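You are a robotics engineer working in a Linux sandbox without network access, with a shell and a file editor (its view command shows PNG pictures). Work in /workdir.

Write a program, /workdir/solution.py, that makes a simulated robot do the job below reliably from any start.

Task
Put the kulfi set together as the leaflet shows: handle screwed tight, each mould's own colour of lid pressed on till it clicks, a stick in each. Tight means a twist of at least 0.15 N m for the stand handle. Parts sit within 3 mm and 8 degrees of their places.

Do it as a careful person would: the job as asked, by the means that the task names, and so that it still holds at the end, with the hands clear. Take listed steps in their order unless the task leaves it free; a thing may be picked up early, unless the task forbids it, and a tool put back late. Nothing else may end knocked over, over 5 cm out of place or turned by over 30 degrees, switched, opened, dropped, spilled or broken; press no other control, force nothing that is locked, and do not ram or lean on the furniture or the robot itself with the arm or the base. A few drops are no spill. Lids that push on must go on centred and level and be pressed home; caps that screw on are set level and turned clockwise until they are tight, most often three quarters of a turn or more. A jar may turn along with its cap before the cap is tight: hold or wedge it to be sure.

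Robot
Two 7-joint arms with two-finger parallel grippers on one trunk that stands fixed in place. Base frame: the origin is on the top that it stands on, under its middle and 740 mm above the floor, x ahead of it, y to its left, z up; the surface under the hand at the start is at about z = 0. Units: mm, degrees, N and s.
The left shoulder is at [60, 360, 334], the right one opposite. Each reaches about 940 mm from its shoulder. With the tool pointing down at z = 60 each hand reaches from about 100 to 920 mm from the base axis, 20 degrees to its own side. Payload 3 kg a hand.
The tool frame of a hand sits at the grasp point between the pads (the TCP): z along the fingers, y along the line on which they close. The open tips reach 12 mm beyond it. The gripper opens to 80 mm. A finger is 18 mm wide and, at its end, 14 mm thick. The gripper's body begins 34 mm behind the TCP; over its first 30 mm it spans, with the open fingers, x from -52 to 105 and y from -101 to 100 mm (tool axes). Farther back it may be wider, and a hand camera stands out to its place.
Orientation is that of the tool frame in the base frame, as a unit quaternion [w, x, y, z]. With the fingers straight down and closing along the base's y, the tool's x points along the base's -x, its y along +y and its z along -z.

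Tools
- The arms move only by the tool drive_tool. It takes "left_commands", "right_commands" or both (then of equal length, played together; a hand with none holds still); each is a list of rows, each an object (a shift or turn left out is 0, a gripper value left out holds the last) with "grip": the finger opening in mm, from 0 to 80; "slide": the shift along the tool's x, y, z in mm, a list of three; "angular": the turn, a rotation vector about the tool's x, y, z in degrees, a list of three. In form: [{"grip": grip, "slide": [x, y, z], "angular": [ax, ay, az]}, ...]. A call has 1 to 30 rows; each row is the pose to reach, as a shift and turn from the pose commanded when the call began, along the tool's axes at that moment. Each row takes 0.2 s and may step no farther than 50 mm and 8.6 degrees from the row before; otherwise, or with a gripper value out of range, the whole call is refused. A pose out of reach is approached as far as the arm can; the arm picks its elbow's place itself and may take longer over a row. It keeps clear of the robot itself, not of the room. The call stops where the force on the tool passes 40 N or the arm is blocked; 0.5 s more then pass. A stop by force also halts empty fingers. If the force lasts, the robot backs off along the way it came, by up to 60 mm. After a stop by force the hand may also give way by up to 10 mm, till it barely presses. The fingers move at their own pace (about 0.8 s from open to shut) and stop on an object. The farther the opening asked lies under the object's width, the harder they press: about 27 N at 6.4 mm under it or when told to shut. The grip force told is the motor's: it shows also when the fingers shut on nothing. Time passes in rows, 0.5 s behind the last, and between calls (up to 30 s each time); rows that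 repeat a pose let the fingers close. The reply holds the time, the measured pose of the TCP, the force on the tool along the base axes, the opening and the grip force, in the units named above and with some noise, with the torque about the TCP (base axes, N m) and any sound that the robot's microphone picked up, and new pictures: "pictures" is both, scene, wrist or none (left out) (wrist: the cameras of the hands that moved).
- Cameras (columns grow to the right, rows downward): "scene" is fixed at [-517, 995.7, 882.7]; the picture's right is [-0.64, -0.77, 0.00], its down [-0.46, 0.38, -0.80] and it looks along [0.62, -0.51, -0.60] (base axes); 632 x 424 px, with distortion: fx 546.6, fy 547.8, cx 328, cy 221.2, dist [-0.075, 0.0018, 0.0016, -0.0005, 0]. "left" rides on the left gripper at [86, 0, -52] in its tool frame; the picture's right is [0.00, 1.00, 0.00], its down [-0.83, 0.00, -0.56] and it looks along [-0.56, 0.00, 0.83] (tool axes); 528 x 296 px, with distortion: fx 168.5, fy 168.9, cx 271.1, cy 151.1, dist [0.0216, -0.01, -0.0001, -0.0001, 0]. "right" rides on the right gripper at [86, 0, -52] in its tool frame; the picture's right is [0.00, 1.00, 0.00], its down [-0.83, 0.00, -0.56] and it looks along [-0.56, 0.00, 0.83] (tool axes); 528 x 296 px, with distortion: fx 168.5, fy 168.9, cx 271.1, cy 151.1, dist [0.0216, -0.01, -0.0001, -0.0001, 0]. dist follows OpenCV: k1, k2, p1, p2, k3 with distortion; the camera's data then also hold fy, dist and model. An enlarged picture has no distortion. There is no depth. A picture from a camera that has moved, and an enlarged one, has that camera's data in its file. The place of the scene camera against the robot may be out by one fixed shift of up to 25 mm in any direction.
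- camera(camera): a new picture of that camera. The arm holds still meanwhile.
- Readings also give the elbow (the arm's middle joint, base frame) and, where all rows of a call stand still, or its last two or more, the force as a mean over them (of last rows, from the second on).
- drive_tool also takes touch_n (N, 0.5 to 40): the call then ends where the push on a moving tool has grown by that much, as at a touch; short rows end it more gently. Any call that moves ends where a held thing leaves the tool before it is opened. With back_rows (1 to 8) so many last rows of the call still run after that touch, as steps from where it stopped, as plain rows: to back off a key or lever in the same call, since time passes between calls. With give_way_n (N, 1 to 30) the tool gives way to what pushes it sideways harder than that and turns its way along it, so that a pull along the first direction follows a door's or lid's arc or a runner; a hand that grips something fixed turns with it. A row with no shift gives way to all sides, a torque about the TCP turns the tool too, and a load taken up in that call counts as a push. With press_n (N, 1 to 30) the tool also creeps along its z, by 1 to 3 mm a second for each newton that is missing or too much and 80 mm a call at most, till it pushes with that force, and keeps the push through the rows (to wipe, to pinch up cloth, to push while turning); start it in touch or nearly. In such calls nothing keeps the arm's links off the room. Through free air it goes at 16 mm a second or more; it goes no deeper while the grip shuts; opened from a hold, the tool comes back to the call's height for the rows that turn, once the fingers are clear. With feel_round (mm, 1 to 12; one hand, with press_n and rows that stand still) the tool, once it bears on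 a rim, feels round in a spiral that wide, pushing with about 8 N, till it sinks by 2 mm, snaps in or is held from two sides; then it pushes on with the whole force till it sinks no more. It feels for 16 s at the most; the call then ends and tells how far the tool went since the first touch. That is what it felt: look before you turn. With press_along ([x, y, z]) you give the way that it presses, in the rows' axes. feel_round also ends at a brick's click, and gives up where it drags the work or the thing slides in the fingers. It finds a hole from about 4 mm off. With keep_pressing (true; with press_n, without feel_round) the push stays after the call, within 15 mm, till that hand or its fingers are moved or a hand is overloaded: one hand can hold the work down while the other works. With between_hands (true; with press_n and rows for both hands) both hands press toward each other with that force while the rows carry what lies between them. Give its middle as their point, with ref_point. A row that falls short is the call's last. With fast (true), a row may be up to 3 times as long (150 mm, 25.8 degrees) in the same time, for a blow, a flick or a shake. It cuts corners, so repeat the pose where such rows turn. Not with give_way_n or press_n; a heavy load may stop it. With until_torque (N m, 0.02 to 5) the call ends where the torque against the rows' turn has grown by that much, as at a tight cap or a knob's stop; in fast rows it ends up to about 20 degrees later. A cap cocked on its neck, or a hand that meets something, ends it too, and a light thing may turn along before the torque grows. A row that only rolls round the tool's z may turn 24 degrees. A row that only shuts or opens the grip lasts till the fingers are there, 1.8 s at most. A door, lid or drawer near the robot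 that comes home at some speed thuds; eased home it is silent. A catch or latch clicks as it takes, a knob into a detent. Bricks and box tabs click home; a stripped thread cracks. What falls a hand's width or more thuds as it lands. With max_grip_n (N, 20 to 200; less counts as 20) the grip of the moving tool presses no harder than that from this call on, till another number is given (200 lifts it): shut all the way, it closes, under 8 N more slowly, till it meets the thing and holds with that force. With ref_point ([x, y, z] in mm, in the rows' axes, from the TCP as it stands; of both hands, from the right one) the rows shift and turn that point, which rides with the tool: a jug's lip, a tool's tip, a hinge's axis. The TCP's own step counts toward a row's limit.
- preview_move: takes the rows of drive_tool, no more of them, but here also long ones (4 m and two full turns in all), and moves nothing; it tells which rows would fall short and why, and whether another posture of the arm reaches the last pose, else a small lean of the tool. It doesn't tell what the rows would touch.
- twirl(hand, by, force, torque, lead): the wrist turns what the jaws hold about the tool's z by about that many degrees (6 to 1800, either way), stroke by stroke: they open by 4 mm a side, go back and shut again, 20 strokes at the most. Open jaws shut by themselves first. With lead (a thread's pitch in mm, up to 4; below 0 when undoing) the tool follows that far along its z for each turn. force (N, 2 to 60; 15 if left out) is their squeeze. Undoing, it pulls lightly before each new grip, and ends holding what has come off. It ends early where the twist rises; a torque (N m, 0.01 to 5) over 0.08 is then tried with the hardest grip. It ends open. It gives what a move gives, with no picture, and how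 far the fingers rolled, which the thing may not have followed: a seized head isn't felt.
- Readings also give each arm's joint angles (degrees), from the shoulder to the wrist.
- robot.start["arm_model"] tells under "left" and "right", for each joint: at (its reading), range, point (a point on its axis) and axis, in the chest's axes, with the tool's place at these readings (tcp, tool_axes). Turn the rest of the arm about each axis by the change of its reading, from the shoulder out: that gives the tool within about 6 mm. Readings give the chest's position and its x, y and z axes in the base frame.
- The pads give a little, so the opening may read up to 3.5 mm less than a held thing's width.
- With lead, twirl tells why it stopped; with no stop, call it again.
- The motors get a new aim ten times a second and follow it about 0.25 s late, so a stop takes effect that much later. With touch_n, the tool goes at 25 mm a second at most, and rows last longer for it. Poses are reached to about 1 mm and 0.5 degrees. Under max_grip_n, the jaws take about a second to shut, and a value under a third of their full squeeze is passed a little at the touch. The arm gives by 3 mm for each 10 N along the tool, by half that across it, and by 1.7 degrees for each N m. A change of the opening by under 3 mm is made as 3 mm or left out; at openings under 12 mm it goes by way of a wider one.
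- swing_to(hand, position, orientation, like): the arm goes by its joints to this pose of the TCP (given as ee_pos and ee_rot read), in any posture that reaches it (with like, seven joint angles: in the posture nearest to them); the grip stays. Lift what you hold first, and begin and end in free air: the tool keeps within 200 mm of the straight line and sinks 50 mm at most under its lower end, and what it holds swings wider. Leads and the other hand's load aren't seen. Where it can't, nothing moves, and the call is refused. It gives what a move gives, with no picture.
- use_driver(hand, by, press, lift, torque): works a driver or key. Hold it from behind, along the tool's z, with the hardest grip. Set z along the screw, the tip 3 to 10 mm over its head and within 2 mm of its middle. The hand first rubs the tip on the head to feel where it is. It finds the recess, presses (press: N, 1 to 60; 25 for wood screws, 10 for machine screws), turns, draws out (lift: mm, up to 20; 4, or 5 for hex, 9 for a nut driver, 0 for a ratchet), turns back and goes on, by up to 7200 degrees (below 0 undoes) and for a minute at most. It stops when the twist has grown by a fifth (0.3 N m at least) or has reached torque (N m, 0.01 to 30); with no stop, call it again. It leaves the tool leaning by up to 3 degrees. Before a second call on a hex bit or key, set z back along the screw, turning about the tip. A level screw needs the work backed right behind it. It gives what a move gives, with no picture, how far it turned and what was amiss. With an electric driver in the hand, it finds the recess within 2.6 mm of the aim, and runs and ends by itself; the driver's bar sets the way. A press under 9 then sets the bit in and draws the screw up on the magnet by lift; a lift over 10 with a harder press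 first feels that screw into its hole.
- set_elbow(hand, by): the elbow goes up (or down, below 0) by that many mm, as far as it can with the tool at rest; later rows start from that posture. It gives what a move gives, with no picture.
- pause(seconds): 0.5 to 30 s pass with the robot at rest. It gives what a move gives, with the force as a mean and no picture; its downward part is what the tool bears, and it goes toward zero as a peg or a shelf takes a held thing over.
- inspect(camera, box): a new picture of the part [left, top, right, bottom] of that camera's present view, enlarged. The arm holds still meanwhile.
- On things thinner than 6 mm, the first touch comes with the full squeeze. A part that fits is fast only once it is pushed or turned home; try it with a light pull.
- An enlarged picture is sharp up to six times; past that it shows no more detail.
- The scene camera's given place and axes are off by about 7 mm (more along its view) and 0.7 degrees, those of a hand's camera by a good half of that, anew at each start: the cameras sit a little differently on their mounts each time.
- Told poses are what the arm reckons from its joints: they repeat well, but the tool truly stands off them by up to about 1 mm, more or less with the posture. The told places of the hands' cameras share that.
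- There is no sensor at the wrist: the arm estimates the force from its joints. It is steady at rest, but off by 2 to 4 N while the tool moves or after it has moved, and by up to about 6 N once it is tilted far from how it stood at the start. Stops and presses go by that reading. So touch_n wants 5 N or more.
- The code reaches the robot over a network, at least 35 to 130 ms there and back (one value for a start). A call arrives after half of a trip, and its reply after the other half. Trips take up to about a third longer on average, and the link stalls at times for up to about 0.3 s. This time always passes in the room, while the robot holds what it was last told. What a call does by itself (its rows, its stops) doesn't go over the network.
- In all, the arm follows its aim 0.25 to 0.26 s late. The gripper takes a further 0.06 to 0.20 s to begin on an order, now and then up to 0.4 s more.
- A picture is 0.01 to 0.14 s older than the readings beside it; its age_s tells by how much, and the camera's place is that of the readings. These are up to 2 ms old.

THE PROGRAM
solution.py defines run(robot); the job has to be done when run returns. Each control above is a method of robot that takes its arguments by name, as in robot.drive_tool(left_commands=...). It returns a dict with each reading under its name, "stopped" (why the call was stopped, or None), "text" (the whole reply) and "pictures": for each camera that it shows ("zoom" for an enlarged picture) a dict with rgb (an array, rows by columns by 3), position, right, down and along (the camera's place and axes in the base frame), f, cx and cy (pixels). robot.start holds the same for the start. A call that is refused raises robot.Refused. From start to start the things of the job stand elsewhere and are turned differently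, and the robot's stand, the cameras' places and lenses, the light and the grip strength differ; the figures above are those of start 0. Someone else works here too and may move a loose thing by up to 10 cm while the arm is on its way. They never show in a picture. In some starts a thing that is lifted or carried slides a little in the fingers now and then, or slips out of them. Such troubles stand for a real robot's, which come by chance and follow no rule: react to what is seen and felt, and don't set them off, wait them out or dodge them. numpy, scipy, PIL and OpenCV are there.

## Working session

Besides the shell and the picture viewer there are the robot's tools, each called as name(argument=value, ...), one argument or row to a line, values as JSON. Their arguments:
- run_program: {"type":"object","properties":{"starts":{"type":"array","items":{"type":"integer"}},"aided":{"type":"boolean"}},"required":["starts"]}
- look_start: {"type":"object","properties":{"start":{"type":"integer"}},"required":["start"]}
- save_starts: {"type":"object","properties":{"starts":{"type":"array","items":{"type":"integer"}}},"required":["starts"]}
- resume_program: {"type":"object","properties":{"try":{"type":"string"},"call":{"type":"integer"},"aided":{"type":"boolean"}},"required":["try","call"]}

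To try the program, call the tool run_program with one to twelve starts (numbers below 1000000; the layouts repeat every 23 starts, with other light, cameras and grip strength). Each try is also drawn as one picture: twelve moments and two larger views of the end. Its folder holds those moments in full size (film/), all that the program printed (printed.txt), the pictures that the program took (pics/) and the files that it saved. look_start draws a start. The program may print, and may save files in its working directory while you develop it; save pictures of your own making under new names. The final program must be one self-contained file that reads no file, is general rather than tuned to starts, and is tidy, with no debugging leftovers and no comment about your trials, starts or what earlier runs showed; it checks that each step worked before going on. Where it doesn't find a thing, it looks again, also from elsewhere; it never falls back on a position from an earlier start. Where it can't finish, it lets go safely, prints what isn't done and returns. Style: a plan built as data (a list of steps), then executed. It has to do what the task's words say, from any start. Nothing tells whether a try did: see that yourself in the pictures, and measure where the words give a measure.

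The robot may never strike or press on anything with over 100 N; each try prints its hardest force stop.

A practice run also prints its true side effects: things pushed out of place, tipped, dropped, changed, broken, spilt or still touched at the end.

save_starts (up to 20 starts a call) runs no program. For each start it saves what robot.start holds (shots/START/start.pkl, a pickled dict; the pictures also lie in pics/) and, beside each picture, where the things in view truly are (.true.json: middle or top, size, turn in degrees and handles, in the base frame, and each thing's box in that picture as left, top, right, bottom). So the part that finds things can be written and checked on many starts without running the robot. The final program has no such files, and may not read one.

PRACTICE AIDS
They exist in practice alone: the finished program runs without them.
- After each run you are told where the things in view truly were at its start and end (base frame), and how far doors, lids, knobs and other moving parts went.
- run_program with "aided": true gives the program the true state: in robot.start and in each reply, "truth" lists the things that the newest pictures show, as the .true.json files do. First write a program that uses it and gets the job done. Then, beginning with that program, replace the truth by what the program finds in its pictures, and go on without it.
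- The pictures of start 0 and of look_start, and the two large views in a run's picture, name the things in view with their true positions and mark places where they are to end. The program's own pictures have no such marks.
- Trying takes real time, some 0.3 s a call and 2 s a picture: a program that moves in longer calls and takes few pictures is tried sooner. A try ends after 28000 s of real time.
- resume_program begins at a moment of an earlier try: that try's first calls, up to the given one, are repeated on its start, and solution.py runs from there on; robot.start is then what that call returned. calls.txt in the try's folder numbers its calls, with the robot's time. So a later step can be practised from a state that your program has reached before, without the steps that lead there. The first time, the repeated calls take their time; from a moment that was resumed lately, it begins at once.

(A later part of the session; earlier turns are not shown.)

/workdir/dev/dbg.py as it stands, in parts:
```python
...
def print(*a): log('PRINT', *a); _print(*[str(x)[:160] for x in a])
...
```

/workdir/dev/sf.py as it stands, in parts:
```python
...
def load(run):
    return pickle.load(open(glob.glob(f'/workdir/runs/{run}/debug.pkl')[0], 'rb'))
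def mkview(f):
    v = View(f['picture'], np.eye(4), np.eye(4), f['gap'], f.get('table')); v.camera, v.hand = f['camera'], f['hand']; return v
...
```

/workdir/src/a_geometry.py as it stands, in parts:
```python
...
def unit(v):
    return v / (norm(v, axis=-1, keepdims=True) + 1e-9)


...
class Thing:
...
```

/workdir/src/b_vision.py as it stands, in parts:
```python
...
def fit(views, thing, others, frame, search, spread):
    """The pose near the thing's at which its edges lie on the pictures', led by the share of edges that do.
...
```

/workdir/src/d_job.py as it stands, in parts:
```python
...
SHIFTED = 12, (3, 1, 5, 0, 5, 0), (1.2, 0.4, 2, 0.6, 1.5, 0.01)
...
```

```bash
cd /workdir && awk '/STEP.*seat 6/{f=1} /PRINT/{if(f)exit} f' runs/035_start65/log.txt | sed -E 's/ q=\[[^]]*\]//; s/ +/ /g; s/\[ /[/g' | cut -c1-110 | head -48; grep -B7 "missed the holder" runs/035_start47/log.txt | cut -c1-200; grep "identify" runs/035_start47/log.txt | head -1; grep -B3 -A1 "passed its limit" runs/035_start49/log.txt | sed -E 's/the force on.*is now//' | cut -c1-150; grep -c "other arm" runs/03[2-5]*/log.txt | grep -v ":0"
```

```text
510 STEP #303 stand a yellow mould in seat 6 cpu 39
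520 go [58 183 84 2 0 36] cost 198.0 rise 0.0 e659
521 fit49 #309 yellow mould q=0.76 d=[0.4 0.5 0.5] [-0. -0. -0.] 
526 descend -1.9
529 take_hold yellow mould [156 517 43] lean 0 gap 37.2 moves 0
537 go [-45 387 90 -21 0 36] cost 12.2 rise 0.0 e635
537 fit50 #317 yellow mould q=0.58 d=[-0. 0.3 -1. ] [0. -3.6 -0. ] 
537 fit51 #318 holder q=0.82 d=[0.2 -0.3 -0.3] [-0. -0. 0.] 
541 go [-45 387 91 -15 0 40] cost 12.4 rise 0.0 e627
541 fit52 #321 yellow mould q=0.63 d=[0.1 -0. -1.9] [0.1 -4.1 0. ] 
541 fit53 #322 holder q=0.85 d=[-0.1 0.2 -0.3] [-0. -0. -0.] 
544 go [-45 387 92 -15 0 44] cost 12.8 rise 0.0 e619
544 fit54 #325 yellow mould q=0.72 d=[-0.1 0.2 0.8] [-0. 1.7 -0. ] 
544 fit55 #326 holder q=0.74 d=[-0.1 -0.1 -0.1] [-0. 0. 0.] 
550 #329 stop row 8: [] z 130.3 F [-0.1, -1.2, 3.6] gap 37.2
550 descend 38.9
555 go [-45 387 91 -15 0 42] cost 12.6 rise 0.0 e623
555 fit56 #334 yellow mould q=0.46 d=[2.4 -0.1 -4.1] [0.2 1.5 -0. ] 
555 fit57 #335 yellow mould q=0.55 d=[2.6 -0.2 -6.1] [-0.3 -3.1 0. ] 
555 fit58 #336 yellow mould q=0.65 d=[-2. 0. 7.1] [0.9 5.8 0. ] 
555 fit59 #337 yellow mould q=0.67 d=[0.2 -0. -1.3] [-0.2 -4.6 -0. ] 
555 fit60 #338 holder q=0.72 d=[0.1 0. -0. ] [0. 0. 0.] 
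562 #341 stop row 9: [] z 130.0 F [-0.9, -0.7, 2.1] gap 37.2
562 descend 38.1
567 go [-45 387 92 -15 0 44] cost 12.8 rise 0.0 e619
567 fit61 #346 yellow mould q=0.70 d=[0. 0.1 -0.2] [-0. -0.2 -0. ] 
567 fit62 #347 holder q=0.73 d=[0. -0. -0.] [0. 0. -0.] 
573 #350 stop row 10: [] z 130.3 F [-1.2, 0.4, 3.1] gap 37.2
573 descend 38.2
578 go [-45 387 92 -15 0 44] cost 12.8 rise 0.0 e618
578 fit63 #355 yellow mould q=0.66 d=[-0.1 -0. -0.5] [-0. -0.2 0. ] 
578 fit64 #356 holder q=0.74 d=[-0.2 0.2 -0. ] [-0. 0. 0.] 
584 #359 stop row 9: [] z 130.3 F [-2.2, -1.8, 2.7] gap 37.2
584 descend 37.7
589 go [-45 387 93 -15 0 44] cost 12.9 rise 0.0 e619
589 fit65 #364 yellow mould q=0.62 d=[0.2 0. -0.1] [-0. -0.1 -0. ] 
589 fit66 #365 holder q=0.72 d=[0.1 -0.1 -0. ] [-0. -0. -0.] 
595 #368 stop row 10: [] z 130.2 F [-0.5, -2.1, 3.2] gap 37.2
595 descend 37.5
600 go [-45 387 93 -15 0 45] cost 12.8 rise 0.0 e619
600 fit67 #373 yellow mould q=0.62 d=[0.2 0. 0.2] [-0. -0.1 -0. ] 
600 fit68 #374 holder q=0.72 d=[0.1 -0.1 0.1] [0. -0. 0.] 
606 #377 stop row 10: [] z 130.2 F [-2.5, -2.8, 3.8] gap 37.2
606 descend 37.7
94   fit7 #55 base q=0.86 d=[-0.6 -0.8  0.2] [ 0.  -0.   0.1] 
94 STEP #55 seat the holder on the base cpu 19
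97   go [-11 273 102   0   0  30] cost 7.6 rise 0.0 q=[ 21   0 -10 158   0  52   0] e650
97   fit8 #58 base q=0.85 d=[-0.2  0.3 -0.1] [ 0. -0. -0.] 
101   go [ 10 402  20 -10   0  36] cost 187.2 rise 0.0 q=[ 12  23 -20 129   2  64 -11] e594
102   fit9 #62 holder q=0.90 d=[-1.3 -3.   0.4] [ 0.  -0.   1.3] 
108   descend -0.8
110 PRINT seat the holder on the base: the fingers missed the holder
160   identify0 holder [467 370  15] lean 3 4 views -> holder [468 369  11] lean 0
820 STEP #493 press a green lid on mould 5 cpu 54
830   go [ -59  390   25 -121    0    0] cost 190.5 rise 0.0 q=[   6   10   48  156  -26   18 -102] e635
830   fit77 #499 green lid q=0.52 d=[-0.4 -0.3 -0.2] [-0. -0.  0.] 
835   #501 stop row 12:  [] z 25.2 F [-2.4, -0.8, -0.2] gap 25.6
835   descend 0.4
--
860 STEP #516 press a yellow lid on mould 6 cpu 55
865   go [-42 338  25  -6   0   0] cost 188.0 rise 0.0 q=[ 22   1  20 167  -1  12  -5] e649
866   fit80 #521 yellow lid q=0.84 d=[1.  1.7 0.1] [-0.  0. -0.] 
871   #523 stop row 12:  [] z 25.2 F [-2.2, -0.2, -2.4] gap 25.5
871   descend 0.1
runs/035_start61/log.txt:389
```

```bash
cd /workdir && python3 dev/sf.py /tmp/a.png 3 500 035_start65:50,52,54,61,61n 034_start36:54,59,64,72; grep -A12 "does not go into" runs/035_start65/log.txt | cut -c1-140 | head -8;  awk '/STEP.*seat 6/{f++} /STEP.*mould 1/{f=0} f==2' runs/035_start65/log.txt | cut -c1-130
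```

```text
608 PRINT stand a yellow mould in seat 6: the yellow mould does not go into its place
610   fit69 #381 yellow mould q=0.58 d=[ 0.1 -0.1 -1.3] [-0.1  0.   0. ] 
616   go [-12 387  88  12   0  45] cost 4.0 rise 0.0 q=[ -7  21  16 126   2  78  10] e600
621   #386 stop row 19:  [] z 84.0 F [1.0, 0.1, 1.1] gap 37.2
621   descend -3.6
623   set_down yellow mould [438 279  42] lean 0
632   go [-62 340 320 -70   0  20] cost 0.0 rise 0.0 q=[ 37 -36  31 151  -1  68 -70] e630
636   go [-62 340 320   0   0  35] cost 0.0 rise 0.0 q=[ 17 -17  42 132   7  96  -9] e654
674 STEP #424 stand a yellow mould in seat 6 cpu 58
678   go [-13 371  84  -8   0  -9] cost 12.2 rise 0.0 q=[-15 -10  33 166  24  15 -26] e657
680   fit74 #428 yellow mould q=0.78 d=[ 0.5 -0.2  0.7] [-0. -0.  0.] 
686   descend -1.4
688   take_hold yellow mould [422 278  43] lean 0 gap 37.7 moves 0
689   fit75 #434 yellow mould q=0.61 d=[-0.4  0.3  0.4] [-0.4 -0.4  0. ] 
692   go [-12 386  83 -12   0  -8] cost 0.9 rise 0.0 q=[-22   0  36 164   9   8 -19] e650
697   #438 stop row 16:  [] z 84.0 F [0.2, 2.3, 2.4] gap 37.7
697   descend 1.1
700   set_down yellow mould [438 279  42] lean 0
702   go [-12 387  84  -9   0  -9] cost 12.2 rise 0.0 q=[-21  -8  38 164  23  15 -27] e656
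702   fit76 #444 yellow mould q=0.78 d=[-1.6  1.3  0.7] [-0. -0. -0.] 
708   descend -1.5
710   take_hold yellow mould [436 280  43] lean 0 gap 37.4 moves 0
717   go [-45 386  90  32   0  -9] cost 10.3 rise 0.0 q=[  8 -17  42 163  14  23  24] e654
717   fit77 #452 yellow mould q=0.47 d=[0.2 0.4 0.6] [-0.2  0.   0. ] 
717   fit78 #453 yellow mould q=0.43 d=[ 2.2 -0.2 -0. ] [-0.1  0.7 -0. ] 
717   fit79 #454 yellow mould q=0.50 d=[-1.5  0.8  0.3] [-0.6 -0.9  0. ] 
717   fit80 #455 yellow mould q=0.55 d=[-0.3  0.1  0.1] [0.1 0.  0. ] 
717   fit81 #456 holder q=0.66 d=[ 0.  -0.1  0.1] [-0.  0. -0.] 
727   #459 stop row 22:  [] z 90.1 F [0.6, 0.0, 2.5] gap 37.4
727   descend 0.1
730   fit82 #462 yellow mould q=0.87 d=[-1.2  0.3  0.2] [-0.   0.1  0. ] 
```

View /tmp/a.png

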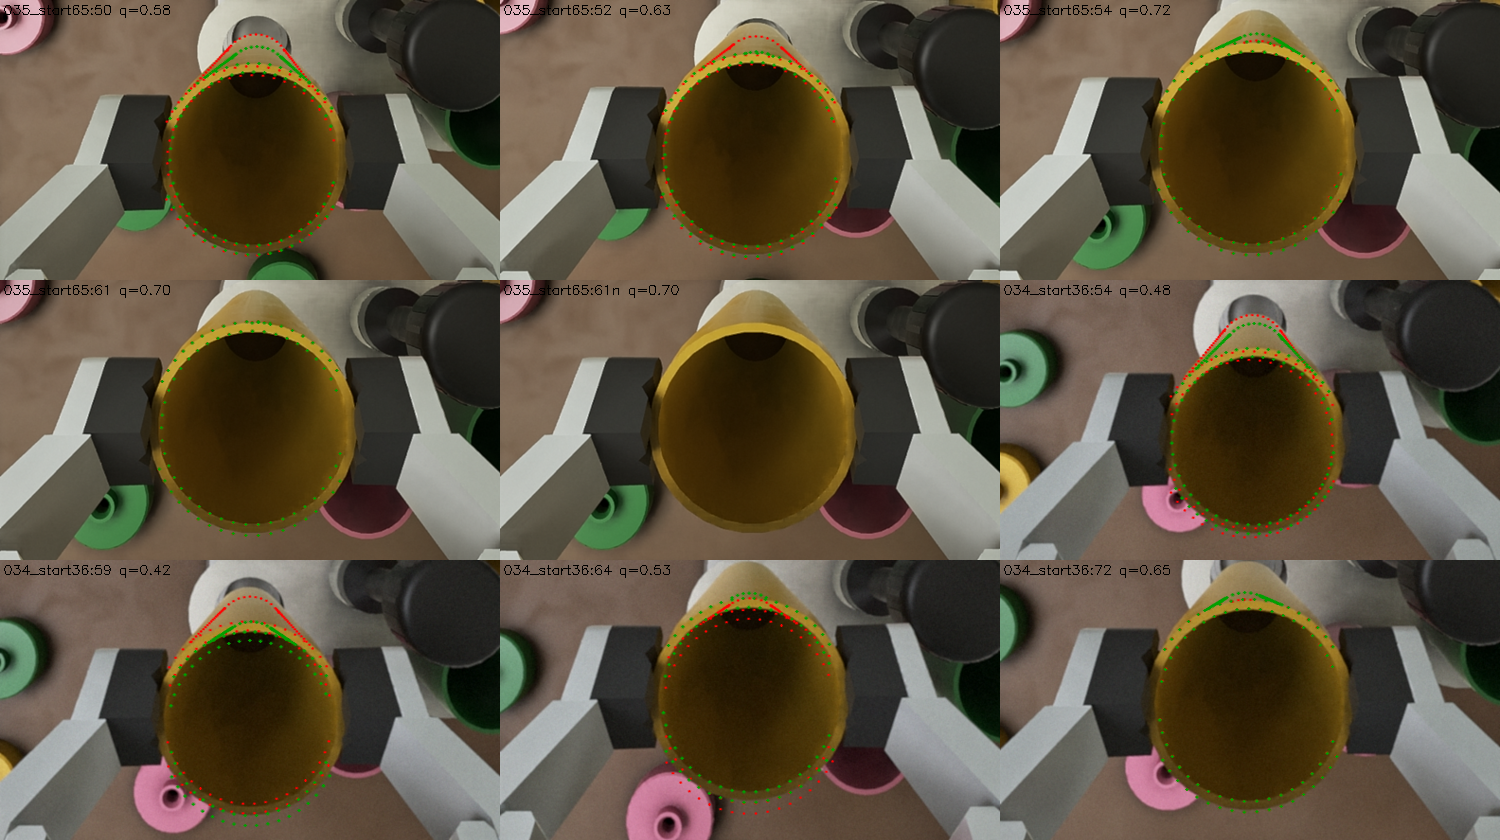

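```bash
cd /workdir && cat > dev/tload.py <<'E'
import sys,glob; sys.path.insert(0,'/workdir/dev')
from sf import *
from collections import defaultdict
R=defaultdict(list)
for d in sorted(glob.glob('/workdir/runs/03[2-5]_start*/debug.pkl')):
    run=d.split('/')[-2]; F=load(run)['fits']
    for k,f in enumerate(F):
        if f['thing'][0] in('mould','handle') and tuple(f['search'])==SHIFTED[1] and F[k-1]['thing'][0]==f['thing'][0] and F[k-1]['search'][0]==12:
            v=mkview(f['views'][0]); T=f['thing'][1]; a=np.degrees(np.arccos(unit(v.eye-v.hand[:3,3])@T[:3,2]))
            dd=inv(f['frame'])@f['after']@inv(T)@f['frame']; turn=Rotation.from_matrix(dd[:3,:3]).as_rotvec(degrees=True)[1]
            s=f"{turn:.0f}/{f['q']:.2f}"
            if a<36:
                q,T1=fit([v],Thing(*f['thing']),[Thing(*o) for o in f['others']],f['frame'],(3,1,5,0,0,0),(1.2,.4,2,.6,.5,.01)); s+=f"({run[4:]}:{k} {q:.2f} {(inv(f['frame'])@T1@inv(T)@f['frame'])[:3,3]})"
            R[f['thing'][0],int(round(a/9)*9)].append(s)
for k in sorted(R): print(k,len(R[k]),' '.join(R[k][:28]))
E
python3 dev/tload.py
```

```text
('handle', 0) 1 -0/0.84(start32:16 0.84 [-0.2  0.7  0.1])
('handle', 9) 3 -0/0.66(start31:14 0.65 [-0.3 -0.4  1. ]) -0/0.91(start37:14 0.94 [-0.2 -0.2  0.3]) -0/0.70(start54:14 0.69 [ 0.  -0.9  0.6])
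('handle', 18) 6 -0/0.73(start40:14 0.69 [-0.3 -0.8  0.9]) -0/0.76(start46:16 0.75 [-0.1 -0.  -0.5]) -0/0.76(start50:16 0.74 [-0.   0.5  0.4]) -0/0.70(start61:18 0.69 [-0.6  0.1  0.3]) -0/0.73(start65:14 0.74 [-0.6  0.5 -0.1]) -0/0.78(start67:14 0.78 [-0.8  0.3  1.4])
('handle', 27) 8 0/0.79(start23:16 0.79 [ 0.1  0.1 -0.6]) -0/0.71(start24:16 0.71 [-0.4  0.5  0.5]) -0/0.73(start27:16 0.72 [ 0.1  0.4 -0.1]) -0/0.69(start28:16 0.69 [-0.3  0.3  0.9]) -0/0.76(start30:14 0.76 [ 0.3 -0.1  0.3]) -0/0.70(start35:22 0.70 [ 0.4 -0.6 -0.4]) -0/0.73(start39:16 0.73 [-0.1  0.2  1. ]) -0/0.72(start47:22 0.72 [-0.   0.1 -1.3])
('handle', 36) 3 0/0.70(start45:14 0.70 [0.4 0.  0.3]) -0/0.75 -0/0.75
('handle', 45) 2 -0/0.68 -0/0.75
('handle', 54) 10 -0/0.79 -0/0.79 -1/0.81 -0/0.79 -1/0.81 -0/0.81 -1/0.75 -1/0.80 -1/0.80 -1/0.76
('handle', 63) 19 -1/0.81 -1/0.70 -1/0.81 -1/0.83 -1/0.78 -1/0.81 -1/0.81 -1/0.79 -1/0.78 -1/0.79 -1/0.75 -1/0.77 -1/0.79 -0/0.77 -1/0.81 -1/0.76 0/0.79 -1/0.84 -0/0.84
('handle', 117) 1 -0/0.78
('mould', 0) 4 -0/0.52(start26:80 0.53 [0.6 0.6 3.5]) 0/0.84(start32:41 0.84 [-0.8  0.2  0.6]) 0/0.93(start36:48 0.93 [-0.  -0.1  0.3]) -0/0.95(start61:43 0.95 [0.3 0.4 0.5])
('mould', 9) 1 0/0.95(start37:46 0.95 [-0.1  0.   0.1])
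('mould', 18) 5 -0/0.95(start30:39 0.89 [-0.1 -0.5  1.1]) -1/0.59(start32:51 0.64 [-1.1 -0.2  0.6]) 0/0.94(start36:39 0.94 [0.4 0.7 0.1]) -0/0.75(start49:48 0.76 [-0.2  0.6  1. ]) -0/0.78(start50:41 0.78 [-0.2  0.5  1. ])
('mould', 27) 15 -0/0.80(start26:72 0.80 [ 0.3 -0.1  0.2]) -1/0.63(start26:90 0.61 [-1.   0.6  0.5]) -0/0.75(start27:41 0.75 [0.1 1.  0.3]) -0/0.70(start31:31 0.70 [-0.5 -0.2  0.2]) -0/0.62(start31:43 0.60 [-1.   0.5  0.4]) -0/0.79(start31:48 0.79 [-0.1 -0.2  0. ]) -3/0.48(start36:54 0.66 [-0.7  0.8 -0.2]) -0/0.77(start43:39 0.76 [0.1 0.2 0.4]) -0/0.66(start54:40 0.65 [ 0.1 -0.8  0.6]) -0/0.64(start54:60 0.62 [-0.7  0.2  0.6]) -0/0.60(start54:64 0.59 [ 0.5 -0.1  0.8]) -0/0.78(start45:39 0.78 [-0.5 -0.4  0.7]) 2/0.67(start47:65 0.63 [ 1.9 -0.8  0.3]) -4/0.58(start65:50 0.68 [-0.7  0.4  0.5]) -0/0.61(start75:59 0.61 [ 0.9 -0.3  1.3])
('mould', 36) 23 -0/0.65 -0/0.67(start24:53 0.67 [ 0.2 -0.1  1.1]) -0/0.61(start30:49 0.60 [ 0.5 -0.1  1.5]) -1/0.75 -0/0.72(start35:49 0.71 [ 0.  -0.1 -0.1]) -1/0.82 -1/0.78 -0/0.67(start36:31 0.67 [0.2 0.4 0. ]) -0/0.69(start39:44 0.68 [-0.4  0.3  2.3]) 0/0.52(start40:42 0.51 [-0.3  0.4  2. ]) -0/0.68(start40:56 0.68 [ 0.3 -0.1  1. ]) -0/0.73(start41:48 0.72 [-0.3 -0.5  0.2]) -0/0.69(start41:56 0.67 [-1.1  0.7  0.2]) -0/0.68(start45:47 0.68 [ 0.5 -0.   1. ]) -0/0.69 0/0.59 -0/0.76(start47:61 0.76 [-0.5 -0.   0.3]) -0/0.66(start48:45 0.66 [0.3 0.  0.9]) -3/0.15 -0/0.76 -0/0.77 0/0.73(start65:42 0.74 [1.  0.5 0.8]) -0/0.72
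('mould', 45) 38 -0/0.66 -0/0.62 -1/0.64 -0/0.73 -0/0.63 -1/0.58 -0/0.66 -1/0.74 -1/0.66 -0/0.59 -1/0.61 -1/0.67 -0/0.76 -0/0.77 -0/0.79 -0/0.78 -0/0.79 -0/0.78 0/0.66 -0/0.68 0/0.68 -0/0.71 -1/0.63 -0/0.76 -0/0.71 -0/0.59 -0/0.67 -1/0.74
('mould', 54) 96 -1/0.69 -0/0.75 -0/0.74 -0/0.76 -0/0.61 -0/0.70 3/0.28 -0/0.56 -1/0.75 -0/0.69 -0/0.64 -0/0.75 -0/0.63 -1/0.58 -0/0.76 -0/0.62 -0/0.63 -0/0.73 -1/0.74 -0/0.69 -1/0.68 -0/0.71 -1/0.71 -1/0.73 -1/0.71 -0/0.71 -0/0.75 -0/0.71
('mould', 63) 21 -0/0.65 -0/0.62 -1/0.59 0/0.49 0/0.55 -0/0.56 -1/0.59 -0/0.63 -0/0.61 -1/0.62 -0/0.58 -0/0.65 2/0.24 -0/0.57 -0/0.58 -1/0.59 -0/0.59 -0/0.56 1/0.59 1/0.50 -0/0.57
('mould', 72) 26 -0/0.58 -0/0.63 0/0.67 -0/0.61 -0/0.63 -0/0.57 -1/0.51 -0/0.60 -0/0.60 -1/0.63 -0/0.48 -0/0.54 -1/0.62 -0/0.64 0/0.55 -0/0.52 0/0.59 -0/0.63 -1/0.62 -0/0.63 -1/0.64 -0/0.56 -0/0.61 0/0.47 0/0.54 0/0.54
('mould', 81) 5 0/0.73 1/0.77 0/0.76 1/0.78 2/0.76
('mould', 90) 10 1/0.81 -1/0.83 0/0.58 0/0.80 -1/0.78 -2/0.82 -1/0.83 -1/0.82 -1/0.75 -0/0.82
('mould', 99) 6 -2/0.84 -2/0.82 -2/0.83 -1/0.80 -1/0.77 -3/0.80
('mould', 108) 2 -1/0.79 -1/0.72
('mould', 117) 1 -1/0.71
('mould', 126) 1 -3/0.64
('mould', 144) 1 -0/0.63
('mould', 153) 2 -1/0.64 -2/0.67
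```

```bash
cd /workdir && wc -l src/*.py && cat src/c_arm.py
```

```text
   321 src/a_geometry.py
  1784 src/all.py
   373 src/b_vision.py
   292 src/c_arm.py
   798 src/d_job.py
  3568 total
# -------------------------------------------------------------------------------------- the arm

def hand_pose(place, yaw, roll=0.0, tilt=0.0):
    """The fingers point down; with a tilt above zero, the camera's side of the hand is lifted."""
    return pose(place) @ spin(yaw) @ spin(roll, AHEAD) @ spin(180 + tilt, LEFT)


def polar(T):
    """Azimuth, radius and height about the shoulder; then yaw against the azimuth, roll and tilt."""
    out, (x_up, y_up, z_up) = T[..., :3, 3] - SHOULDER, T[..., 2, :3].T
    yaw = wrapped(bearing(T[..., :3, 1]) - 90 - bearing(out), -45)
    roll, tilt = np.degrees([np.arctan2(y_up, np.hypot(x_up, z_up)), np.arctan2(x_up, -z_up)])
    return np.stack([bearing(out), norm(out[..., :2], axis=-1), T[..., 2, 3], yaw, roll, tilt], -1)


def from_polar(course):
    azimuth, radius, height, yaw, roll, tilt = np.transpose(course)
    place = SHOULDER * (1, 1, 0) + radius[..., None] * direction(azimuth)
    return raised(hand_pose(place, azimuth + yaw, roll, tilt), height)


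def eased(steps):
    """Shares of a way that takes so many full steps, with a gentle start and stop."""
    count = int(np.ceil(steps)) + 2
    speeds = np.minimum(np.minimum(np.arange(count) + 1, count - np.arange(count)), 3)
    return np.cumsum(speeds) / speeds.sum()


def effort(poses, step=42.0):
    """The rows that it takes to get to each pose of a finely drawn path."""
    shifts = norm(np.diff(poses[:, :3, 3], axis=0), axis=1)
    turns = np.degrees(norm(np.diff(poses[:, :3, :3], axis=0), axis=(1, 2)) / np.sqrt(2))
    return np.r_[0, np.cumsum(np.maximum(shifts / step, turns / 7.5) + 1e-6)]


def paced(poses, step=42.0):
    """The poses, one a row, that follow a finely drawn path."""
    rows = effort(poses, step)
    wanted = rows[-1] * eased(rows[-1])
    return list(from_polar(np.transpose([np.interp(wanted, rows, column) for column in polar(poses).T])))


def sweep(start, end, step=42.0):
    """Poses from start to end, in an arc about the shoulder."""
    return paced(from_polar(np.linspace(polar(start), polar(end), 30)), step)


def handy(T):
    """Whether the fingers point downward enough for the arm to work so."""
    roll, tilt = polar(T).T[4:]
    return (abs(roll) < 28) & (-55 < tilt) & (tilt < 68)


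def behind_pole(T):
    """Whether the hand's body has gone past the gap between the arm's foot and the pole."""
    return bearing(T[..., :3, 3] - 150 * T[..., :3, 2] - SHOULDER) < bearing(-SHOULDER)


def leeway(T):
    """Roughly how far the elbow and the wrist's roll are from their limits; below zero if past them."""
    axis = T[..., :3, 2]
    heel = T[..., :3, 3] - 207 * axis
    to_elbow = SHOULDER + 300 * UP - heel
    wrist = heel + 88 * unit(to_elbow - (to_elbow * axis).sum(-1, keepdims=True) * axis)
    roll = wrapped(bearing(T[..., :3, 1]) - 90 - bearing(heel - SHOULDER), -45)
    span = norm(wrist - SHOULDER, axis=-1)
    return np.min([span - 218, 690 - span, 3 * (roll + 170), 3 * (80 - roll)], 0)


class Arm:
    """Drives one arm by absolute poses. `aim` is the pose commanded, `pose` the one measured."""

    def __init__(self, robot, side):
        self.robot, self.side, self.clicks = robot, side, 0
        self.load = self.hold = self.width = None  # what it carries, its pose in the hand, its width there
        self.read(robot.start)
        self.aim, self.adrift = self.pose, True
        self.lens, self.mount, self.table = robot.start['pictures'][side], np.eye(4), None
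        self.in_hand = inv(self.pose) @ View(self.lens, self.mount, np.eye(4), self.gap).told

    def read(self, reply):
        w, x, y, z = reply[f'{self.side}_ee_rot']
        self.pose = pose(reply[f'{self.side}_ee_pos'], Rotation.from_quat((x, y, z, w)).as_rotvec(degrees=True))
        self.gap, self.joints = reply[f'{self.side}_finger_gap'], reply[f'{self.side}_joint angles']
        self.twist, self.elbow = reply[f'{self.side}_wrist_torque'][2], reply[f'{self.side}_elbow'][2]
        self.clicks += 'snap' in reply.get('text', '')
        if self.load:
            self.load.T = self.pose @ self.hold
        return reply.get('stopped')

    def rows(self, path):
        rows, last = [], np.zeros(3)
        for T in path:
            step = inv(self.aim) @ T
            turn = Rotation.from_matrix(step[:3, :3]).as_rotvec(degrees=True)
            last = min(turn, turn - 360 * unit(turn), key=lambda option: norm(option - last))
            rows.append({'slide': step[:3, 3].tolist(), 'angular': last.tolist()})
        return rows

    def can_follow(self, path):
        rows = self.rows(path)[::-(len(path) // 30 + 1)][::-1]
        return 'fall short' not in self.robot.preview_move(**{f'{self.side}_commands': rows})['text']

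    def drive(self, path, **options):
        """Follow the poses, one a row. Returns why the arm stopped early, or None."""
        while len(path):
            rows = self.rows(path[:30])
            jumps = norm(np.diff([row['angular'] for row in rows], axis=0), axis=1) > 8.5
            rows = rows[:jumps.argmax() + 1] if jumps.any() else rows
            stopped = self.read(self.robot.drive_tool(**{f'{self.side}_commands': rows}, **options))
            self.aim, path = path[len(rows) - 1], path[len(rows):]
            if stopped or norm(self.aim[:3, 3] - self.pose[:3, 3]) > 12:
                self.aim, self.adrift = self.pose, True
                return stopped or 'fell short'
        return None

    def follow(self, path):
        stopped = self.drive(path)
        if stopped:
            raise Trouble(f'the arm stopped: {stopped}')

    def move(self, goal, step=42.0):
        self.follow(sweep(self.aim, goal, step))

    def push_down(self, goal, heights, force):
        """Go straight down through the heights over the goal till the force is felt. Returns the height reached."""
        stopped = self.drive(raised(goal, heights), touch_n=force)
        height = self.pose[2, 3] - goal[2, 3]
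        if stopped:
            self.aim = raised(goal, height)
        return height

    def descend(self, goal, entry, end):
        """Feel the way down to `end` mm over the goal; slowly at `entry`, where things meet, and near the end."""
        heights = [entry + 5]
        while heights[-1] > end:
            heights.append(max(end, heights[-1] - (4.5 if end + 18 < heights[-1] < entry - 6 else 1.5)))
        self.move(raised(goal, heights[0]), 20)
        return self.push_down(goal, heights, 7)

    def grip(self, gap, **options):
        """Returns why the fingers stopped early, or None."""
        stopped = self.read(self.robot.drive_tool(**{f'{self.side}_commands': [{'grip': gap}]}, **options))
        if stopped:
            self.aim, self.adrift = self.pose, True
        return stopped

    def holds(self, width):
        return -4.5 < self.gap - width < 2.5

    def swing(self, goal, joints):
        """Go by the joints, into the posture nearest to these angles."""
        x, y, z, w = Rotation.from_matrix(goal[:3, :3]).as_quat().tolist()
        stopped = self.read(self.robot.swing_to(hand=self.side, position=goal[:3, 3].tolist(), orientation=[w, x, y, z],
                                                like=[float(angle) for angle in joints]))
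        self.aim, self.adrift = self.pose if stopped else goal, bool(stopped)

    def settle(self):
        """Lift an elbow that has sagged, and undo what stops have left between the arm's own aim and ours."""
        if self.elbow < 570:
            self.read(self.robot.set_elbow(hand=self.side, by=150))
        if self.adrift or norm(self.aim[:3, 3] - self.pose[:3, 3]) > 1.5:
            self.swing(self.aim, self.joints)

    def view(self, picture):
        return View(picture, self.mount, self.in_hand, self.gap, self.table)

    def look(self):
        return self.view(self.robot.camera(camera=self.side)['pictures'][self.side])

    def look_at(self, things, margin=12):
        """An enlarged picture that holds the things."""
        wide = self.view(self.lens)
        wide.camera = self.pose @ self.in_hand @ self.mount
        pixels = wide.project(np.concatenate([thing.skin for thing in things]))
        low = np.clip(pixels.min(0) - margin, 0, wide.size - 50)
        high = np.clip(pixels.max(0) + margin, low + 50, wide.size)
        reply = self.robot.inspect(camera=self.side, box=[int(edge) for edge in (*low, *high)])
        return self.view(reply['pictures']['zoom'])


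# ------------------------------------------------------------------------------------- planning

# A pose that the hand can come down to, or to `rise` over it; `turn` tells which of a part's equal poses it serves.
Way = namedtuple('Way', 'cost T rise turn gap grip thing', defaults=[0, None, None, None, None])


def ranked(ways):
    return sorted(ways, key=lambda way: way.cost)


def varied(ways, failed):
    """The ways in their order, but for those much like an earlier one; those like a failed one come last."""
    def among(way, others):
        return any(norm((way.T - other.T) * (1, 1, 1, 0.01)) < 0.3 for other in others)

    taken, last = [], []
    for way in ways:
        if among(way, failed):
            last.append(way)
        elif not among(way, taken):
            taken.append(way)
            yield way
    yield from last


class Room:
    """A map of how high things stand, grown by several margins. It tells how low the hand may go."""
    CELL, CORNER, SIZE = 1.5, np.array([-300, -500]), np.array([900, 1070])
    MARGINS, PRICES = (1.5, 4.5, 9, 18), np.array([9, 4, 1.5, 0])

    def __init__(self, things):
        points, heights = np.concatenate([thing.skin for thing in things]), np.full(self.SIZE, -99, np.float32)
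        np.maximum.at(heights.ravel(), self.cells(points), points[:, 2].astype(np.float32))
        self.maps = [np.maximum(cv2.dilate(heights, disc(margin / self.CELL)) + margin, 1).ravel()
                     for margin in self.MARGINS]

    def cells(self, points):
        i, j = (np.clip((points[..., k] - self.CORNER[k]) / self.CELL, 0, self.SIZE[k] - 1).astype(int) for k in (0, 1))
        return i * self.SIZE[1] + j

    def floor(self, poses, skin):
        """For each margin and pose, how far the skin would have to be raised; below zero if it may be lowered."""
        points = moved(poses, skin)
        cells, heights = self.cells(points), points[..., 2].astype(np.float32)
        return np.array([(layer[cells] - heights).max(1) for layer in self.maps])

    def ways(self, frame, turns, hand, gap, slack, hover, sight):
        """Of the poses frame @ turns @ hand, those that can be had to within `slack`, the cheapest first.

        The hand comes straight down from `hover` over them, where its camera should see the point `sight`.
        """
        poses = frame @ turns @ hand
        yaw, roll, tilt = polar(poses).T[3:]
        reach = np.minimum(leeway(poses), leeway(raised(poses, hover)))
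        costs = np.maximum(0, 25 - reach) / 6 + abs(yaw + 10) / 80 + abs(roll) / 3 + abs(tilt) / 12
        costs += 4 * behind_pole(poses)
        keep = (reach >= 0) & handy(poses)
        slack, poses, turns, costs = (slack + 0 * costs)[keep], poses[keep], turns[keep], costs[keep]
        rises = np.maximum(self.floor(poses, hand_skin(round(gap))), 0)
        prices = np.where(rises <= slack, self.PRICES[:, None] + 4 * rises / (slack + 1), np.inf)
        lines = sight + np.linspace(0.15, 1, 40)[:, None] * (moved(raised(poses, hover), EYE[None]) - sight)
        costs += prices.min(0) + 5 * (self.maps[1][self.cells(lines)] > lines[..., 2]).any(1)
        rises = rises[prices.argmin(0), np.arange(len(poses))]
        return ranked(Way(*way, gap) for way in zip(costs, poses, rises, turns) if way[0] < np.inf)

    def route(self, start, goal, gap, load=None, sag=0):
        """The cheapest of several ways up, across and down, or None.

        A load (its skin in the tool's frame) is carried low, so that a slip does it no harm, with room to `sag`.
        The arm cuts corners, so the way stays level for a stretch before and after a thing, and is slow where tight.
        """
        a, b, t, laden = polar(start), polar(goal), np.linspace(0, 1, 60), load is not None
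        per_mm, hump = np.array([np.degrees(2 / (a[1] + b[1])), 1]), np.sin(np.pi * t)
        aside = unit(((b - a)[:2] / per_mm + (0.01, 0))[::-1] * (-1, 1)) * per_mm
        bulges = (0, 50, -50, 110, -110, 180, -180) if laden else (0, 110, -110)
        least, best = np.inf, None
        for bulge, turned in itertools.product(bulges, (t, ramp(t, 0, 0.5), ramp(t, 0.5, 1))):
            course = a + (b - a) * np.c_[t, t, 0 * t, turned, turned, turned]
            course[:, :2] += bulge * np.outer(hump, aside)
            if course[:, 1].min() < min(141, a[1], b[1]) - 1:
                continue
            level = from_polar(course)
            travel = 42 * effort(level)
            floors = np.maximum(self.floor(level, hand_skin(round(gap))),
                                self.floor(level, load) + sag if laden else (b[2] - a[2]) * t)
            floors[:, [0, -1]] = np.maximum(floors[:, [0, -1]], (0, b[2] - a[2]))
            drops = (1.0 if laden else 0.6) * np.maximum(0, abs(travel - travel[:, None]) - 30)
            clearances = zip((45, 15, 0), (14, 28, 42), floors[1:])
            for (price, step, floor), arch in itertools.product(clearances, (0, 70, 140)):
                across = raised(level, (floor - drops).max(1) + arch * hump)
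                poses = np.array([start, *across, goal])
                heights = np.maximum(0, poses[1:, 2, 3] - min(a[2], b[2]))
                cost = price + np.diff(effort(poses)) @ (1 + laden * heights / 40)
                if cost < least and heights.max() < 380 and leeway(across[1:-1]).min() >= min(0, 1.2 * leeway(start)):
                    least, best, pace = cost, across, step
        if best is None:
            return None
        up, down = (sweep(*ends, 20 if laden else 42) if abs(ends[0][2, 3] - ends[1][2, 3]) > 0.5 else [ends[1]]
                    for ends in ((start, best[0]), (best[-1], goal)))
        return up + paced(best, pace) + down

    def routes(self, start, goal, *hand):
        """The direct route and, near the pole, one that passes high through the gap there; None for a blocked one."""
        yield self.route(start, goal, *hand)
        if min(polar(start)[0], polar(goal)[0]) < -60:
            first, last = (from_polar((-137 if behind_pole(T) else -62, 210, 335, np.clip(polar(T)[3], -135, 45), 0, 0))
                           for T in (start, goal))
            there, back = self.route(start, first, *hand), self.route(last, goal, *hand)
            yield there and back and there + sweep(first, last, 28) + back
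```

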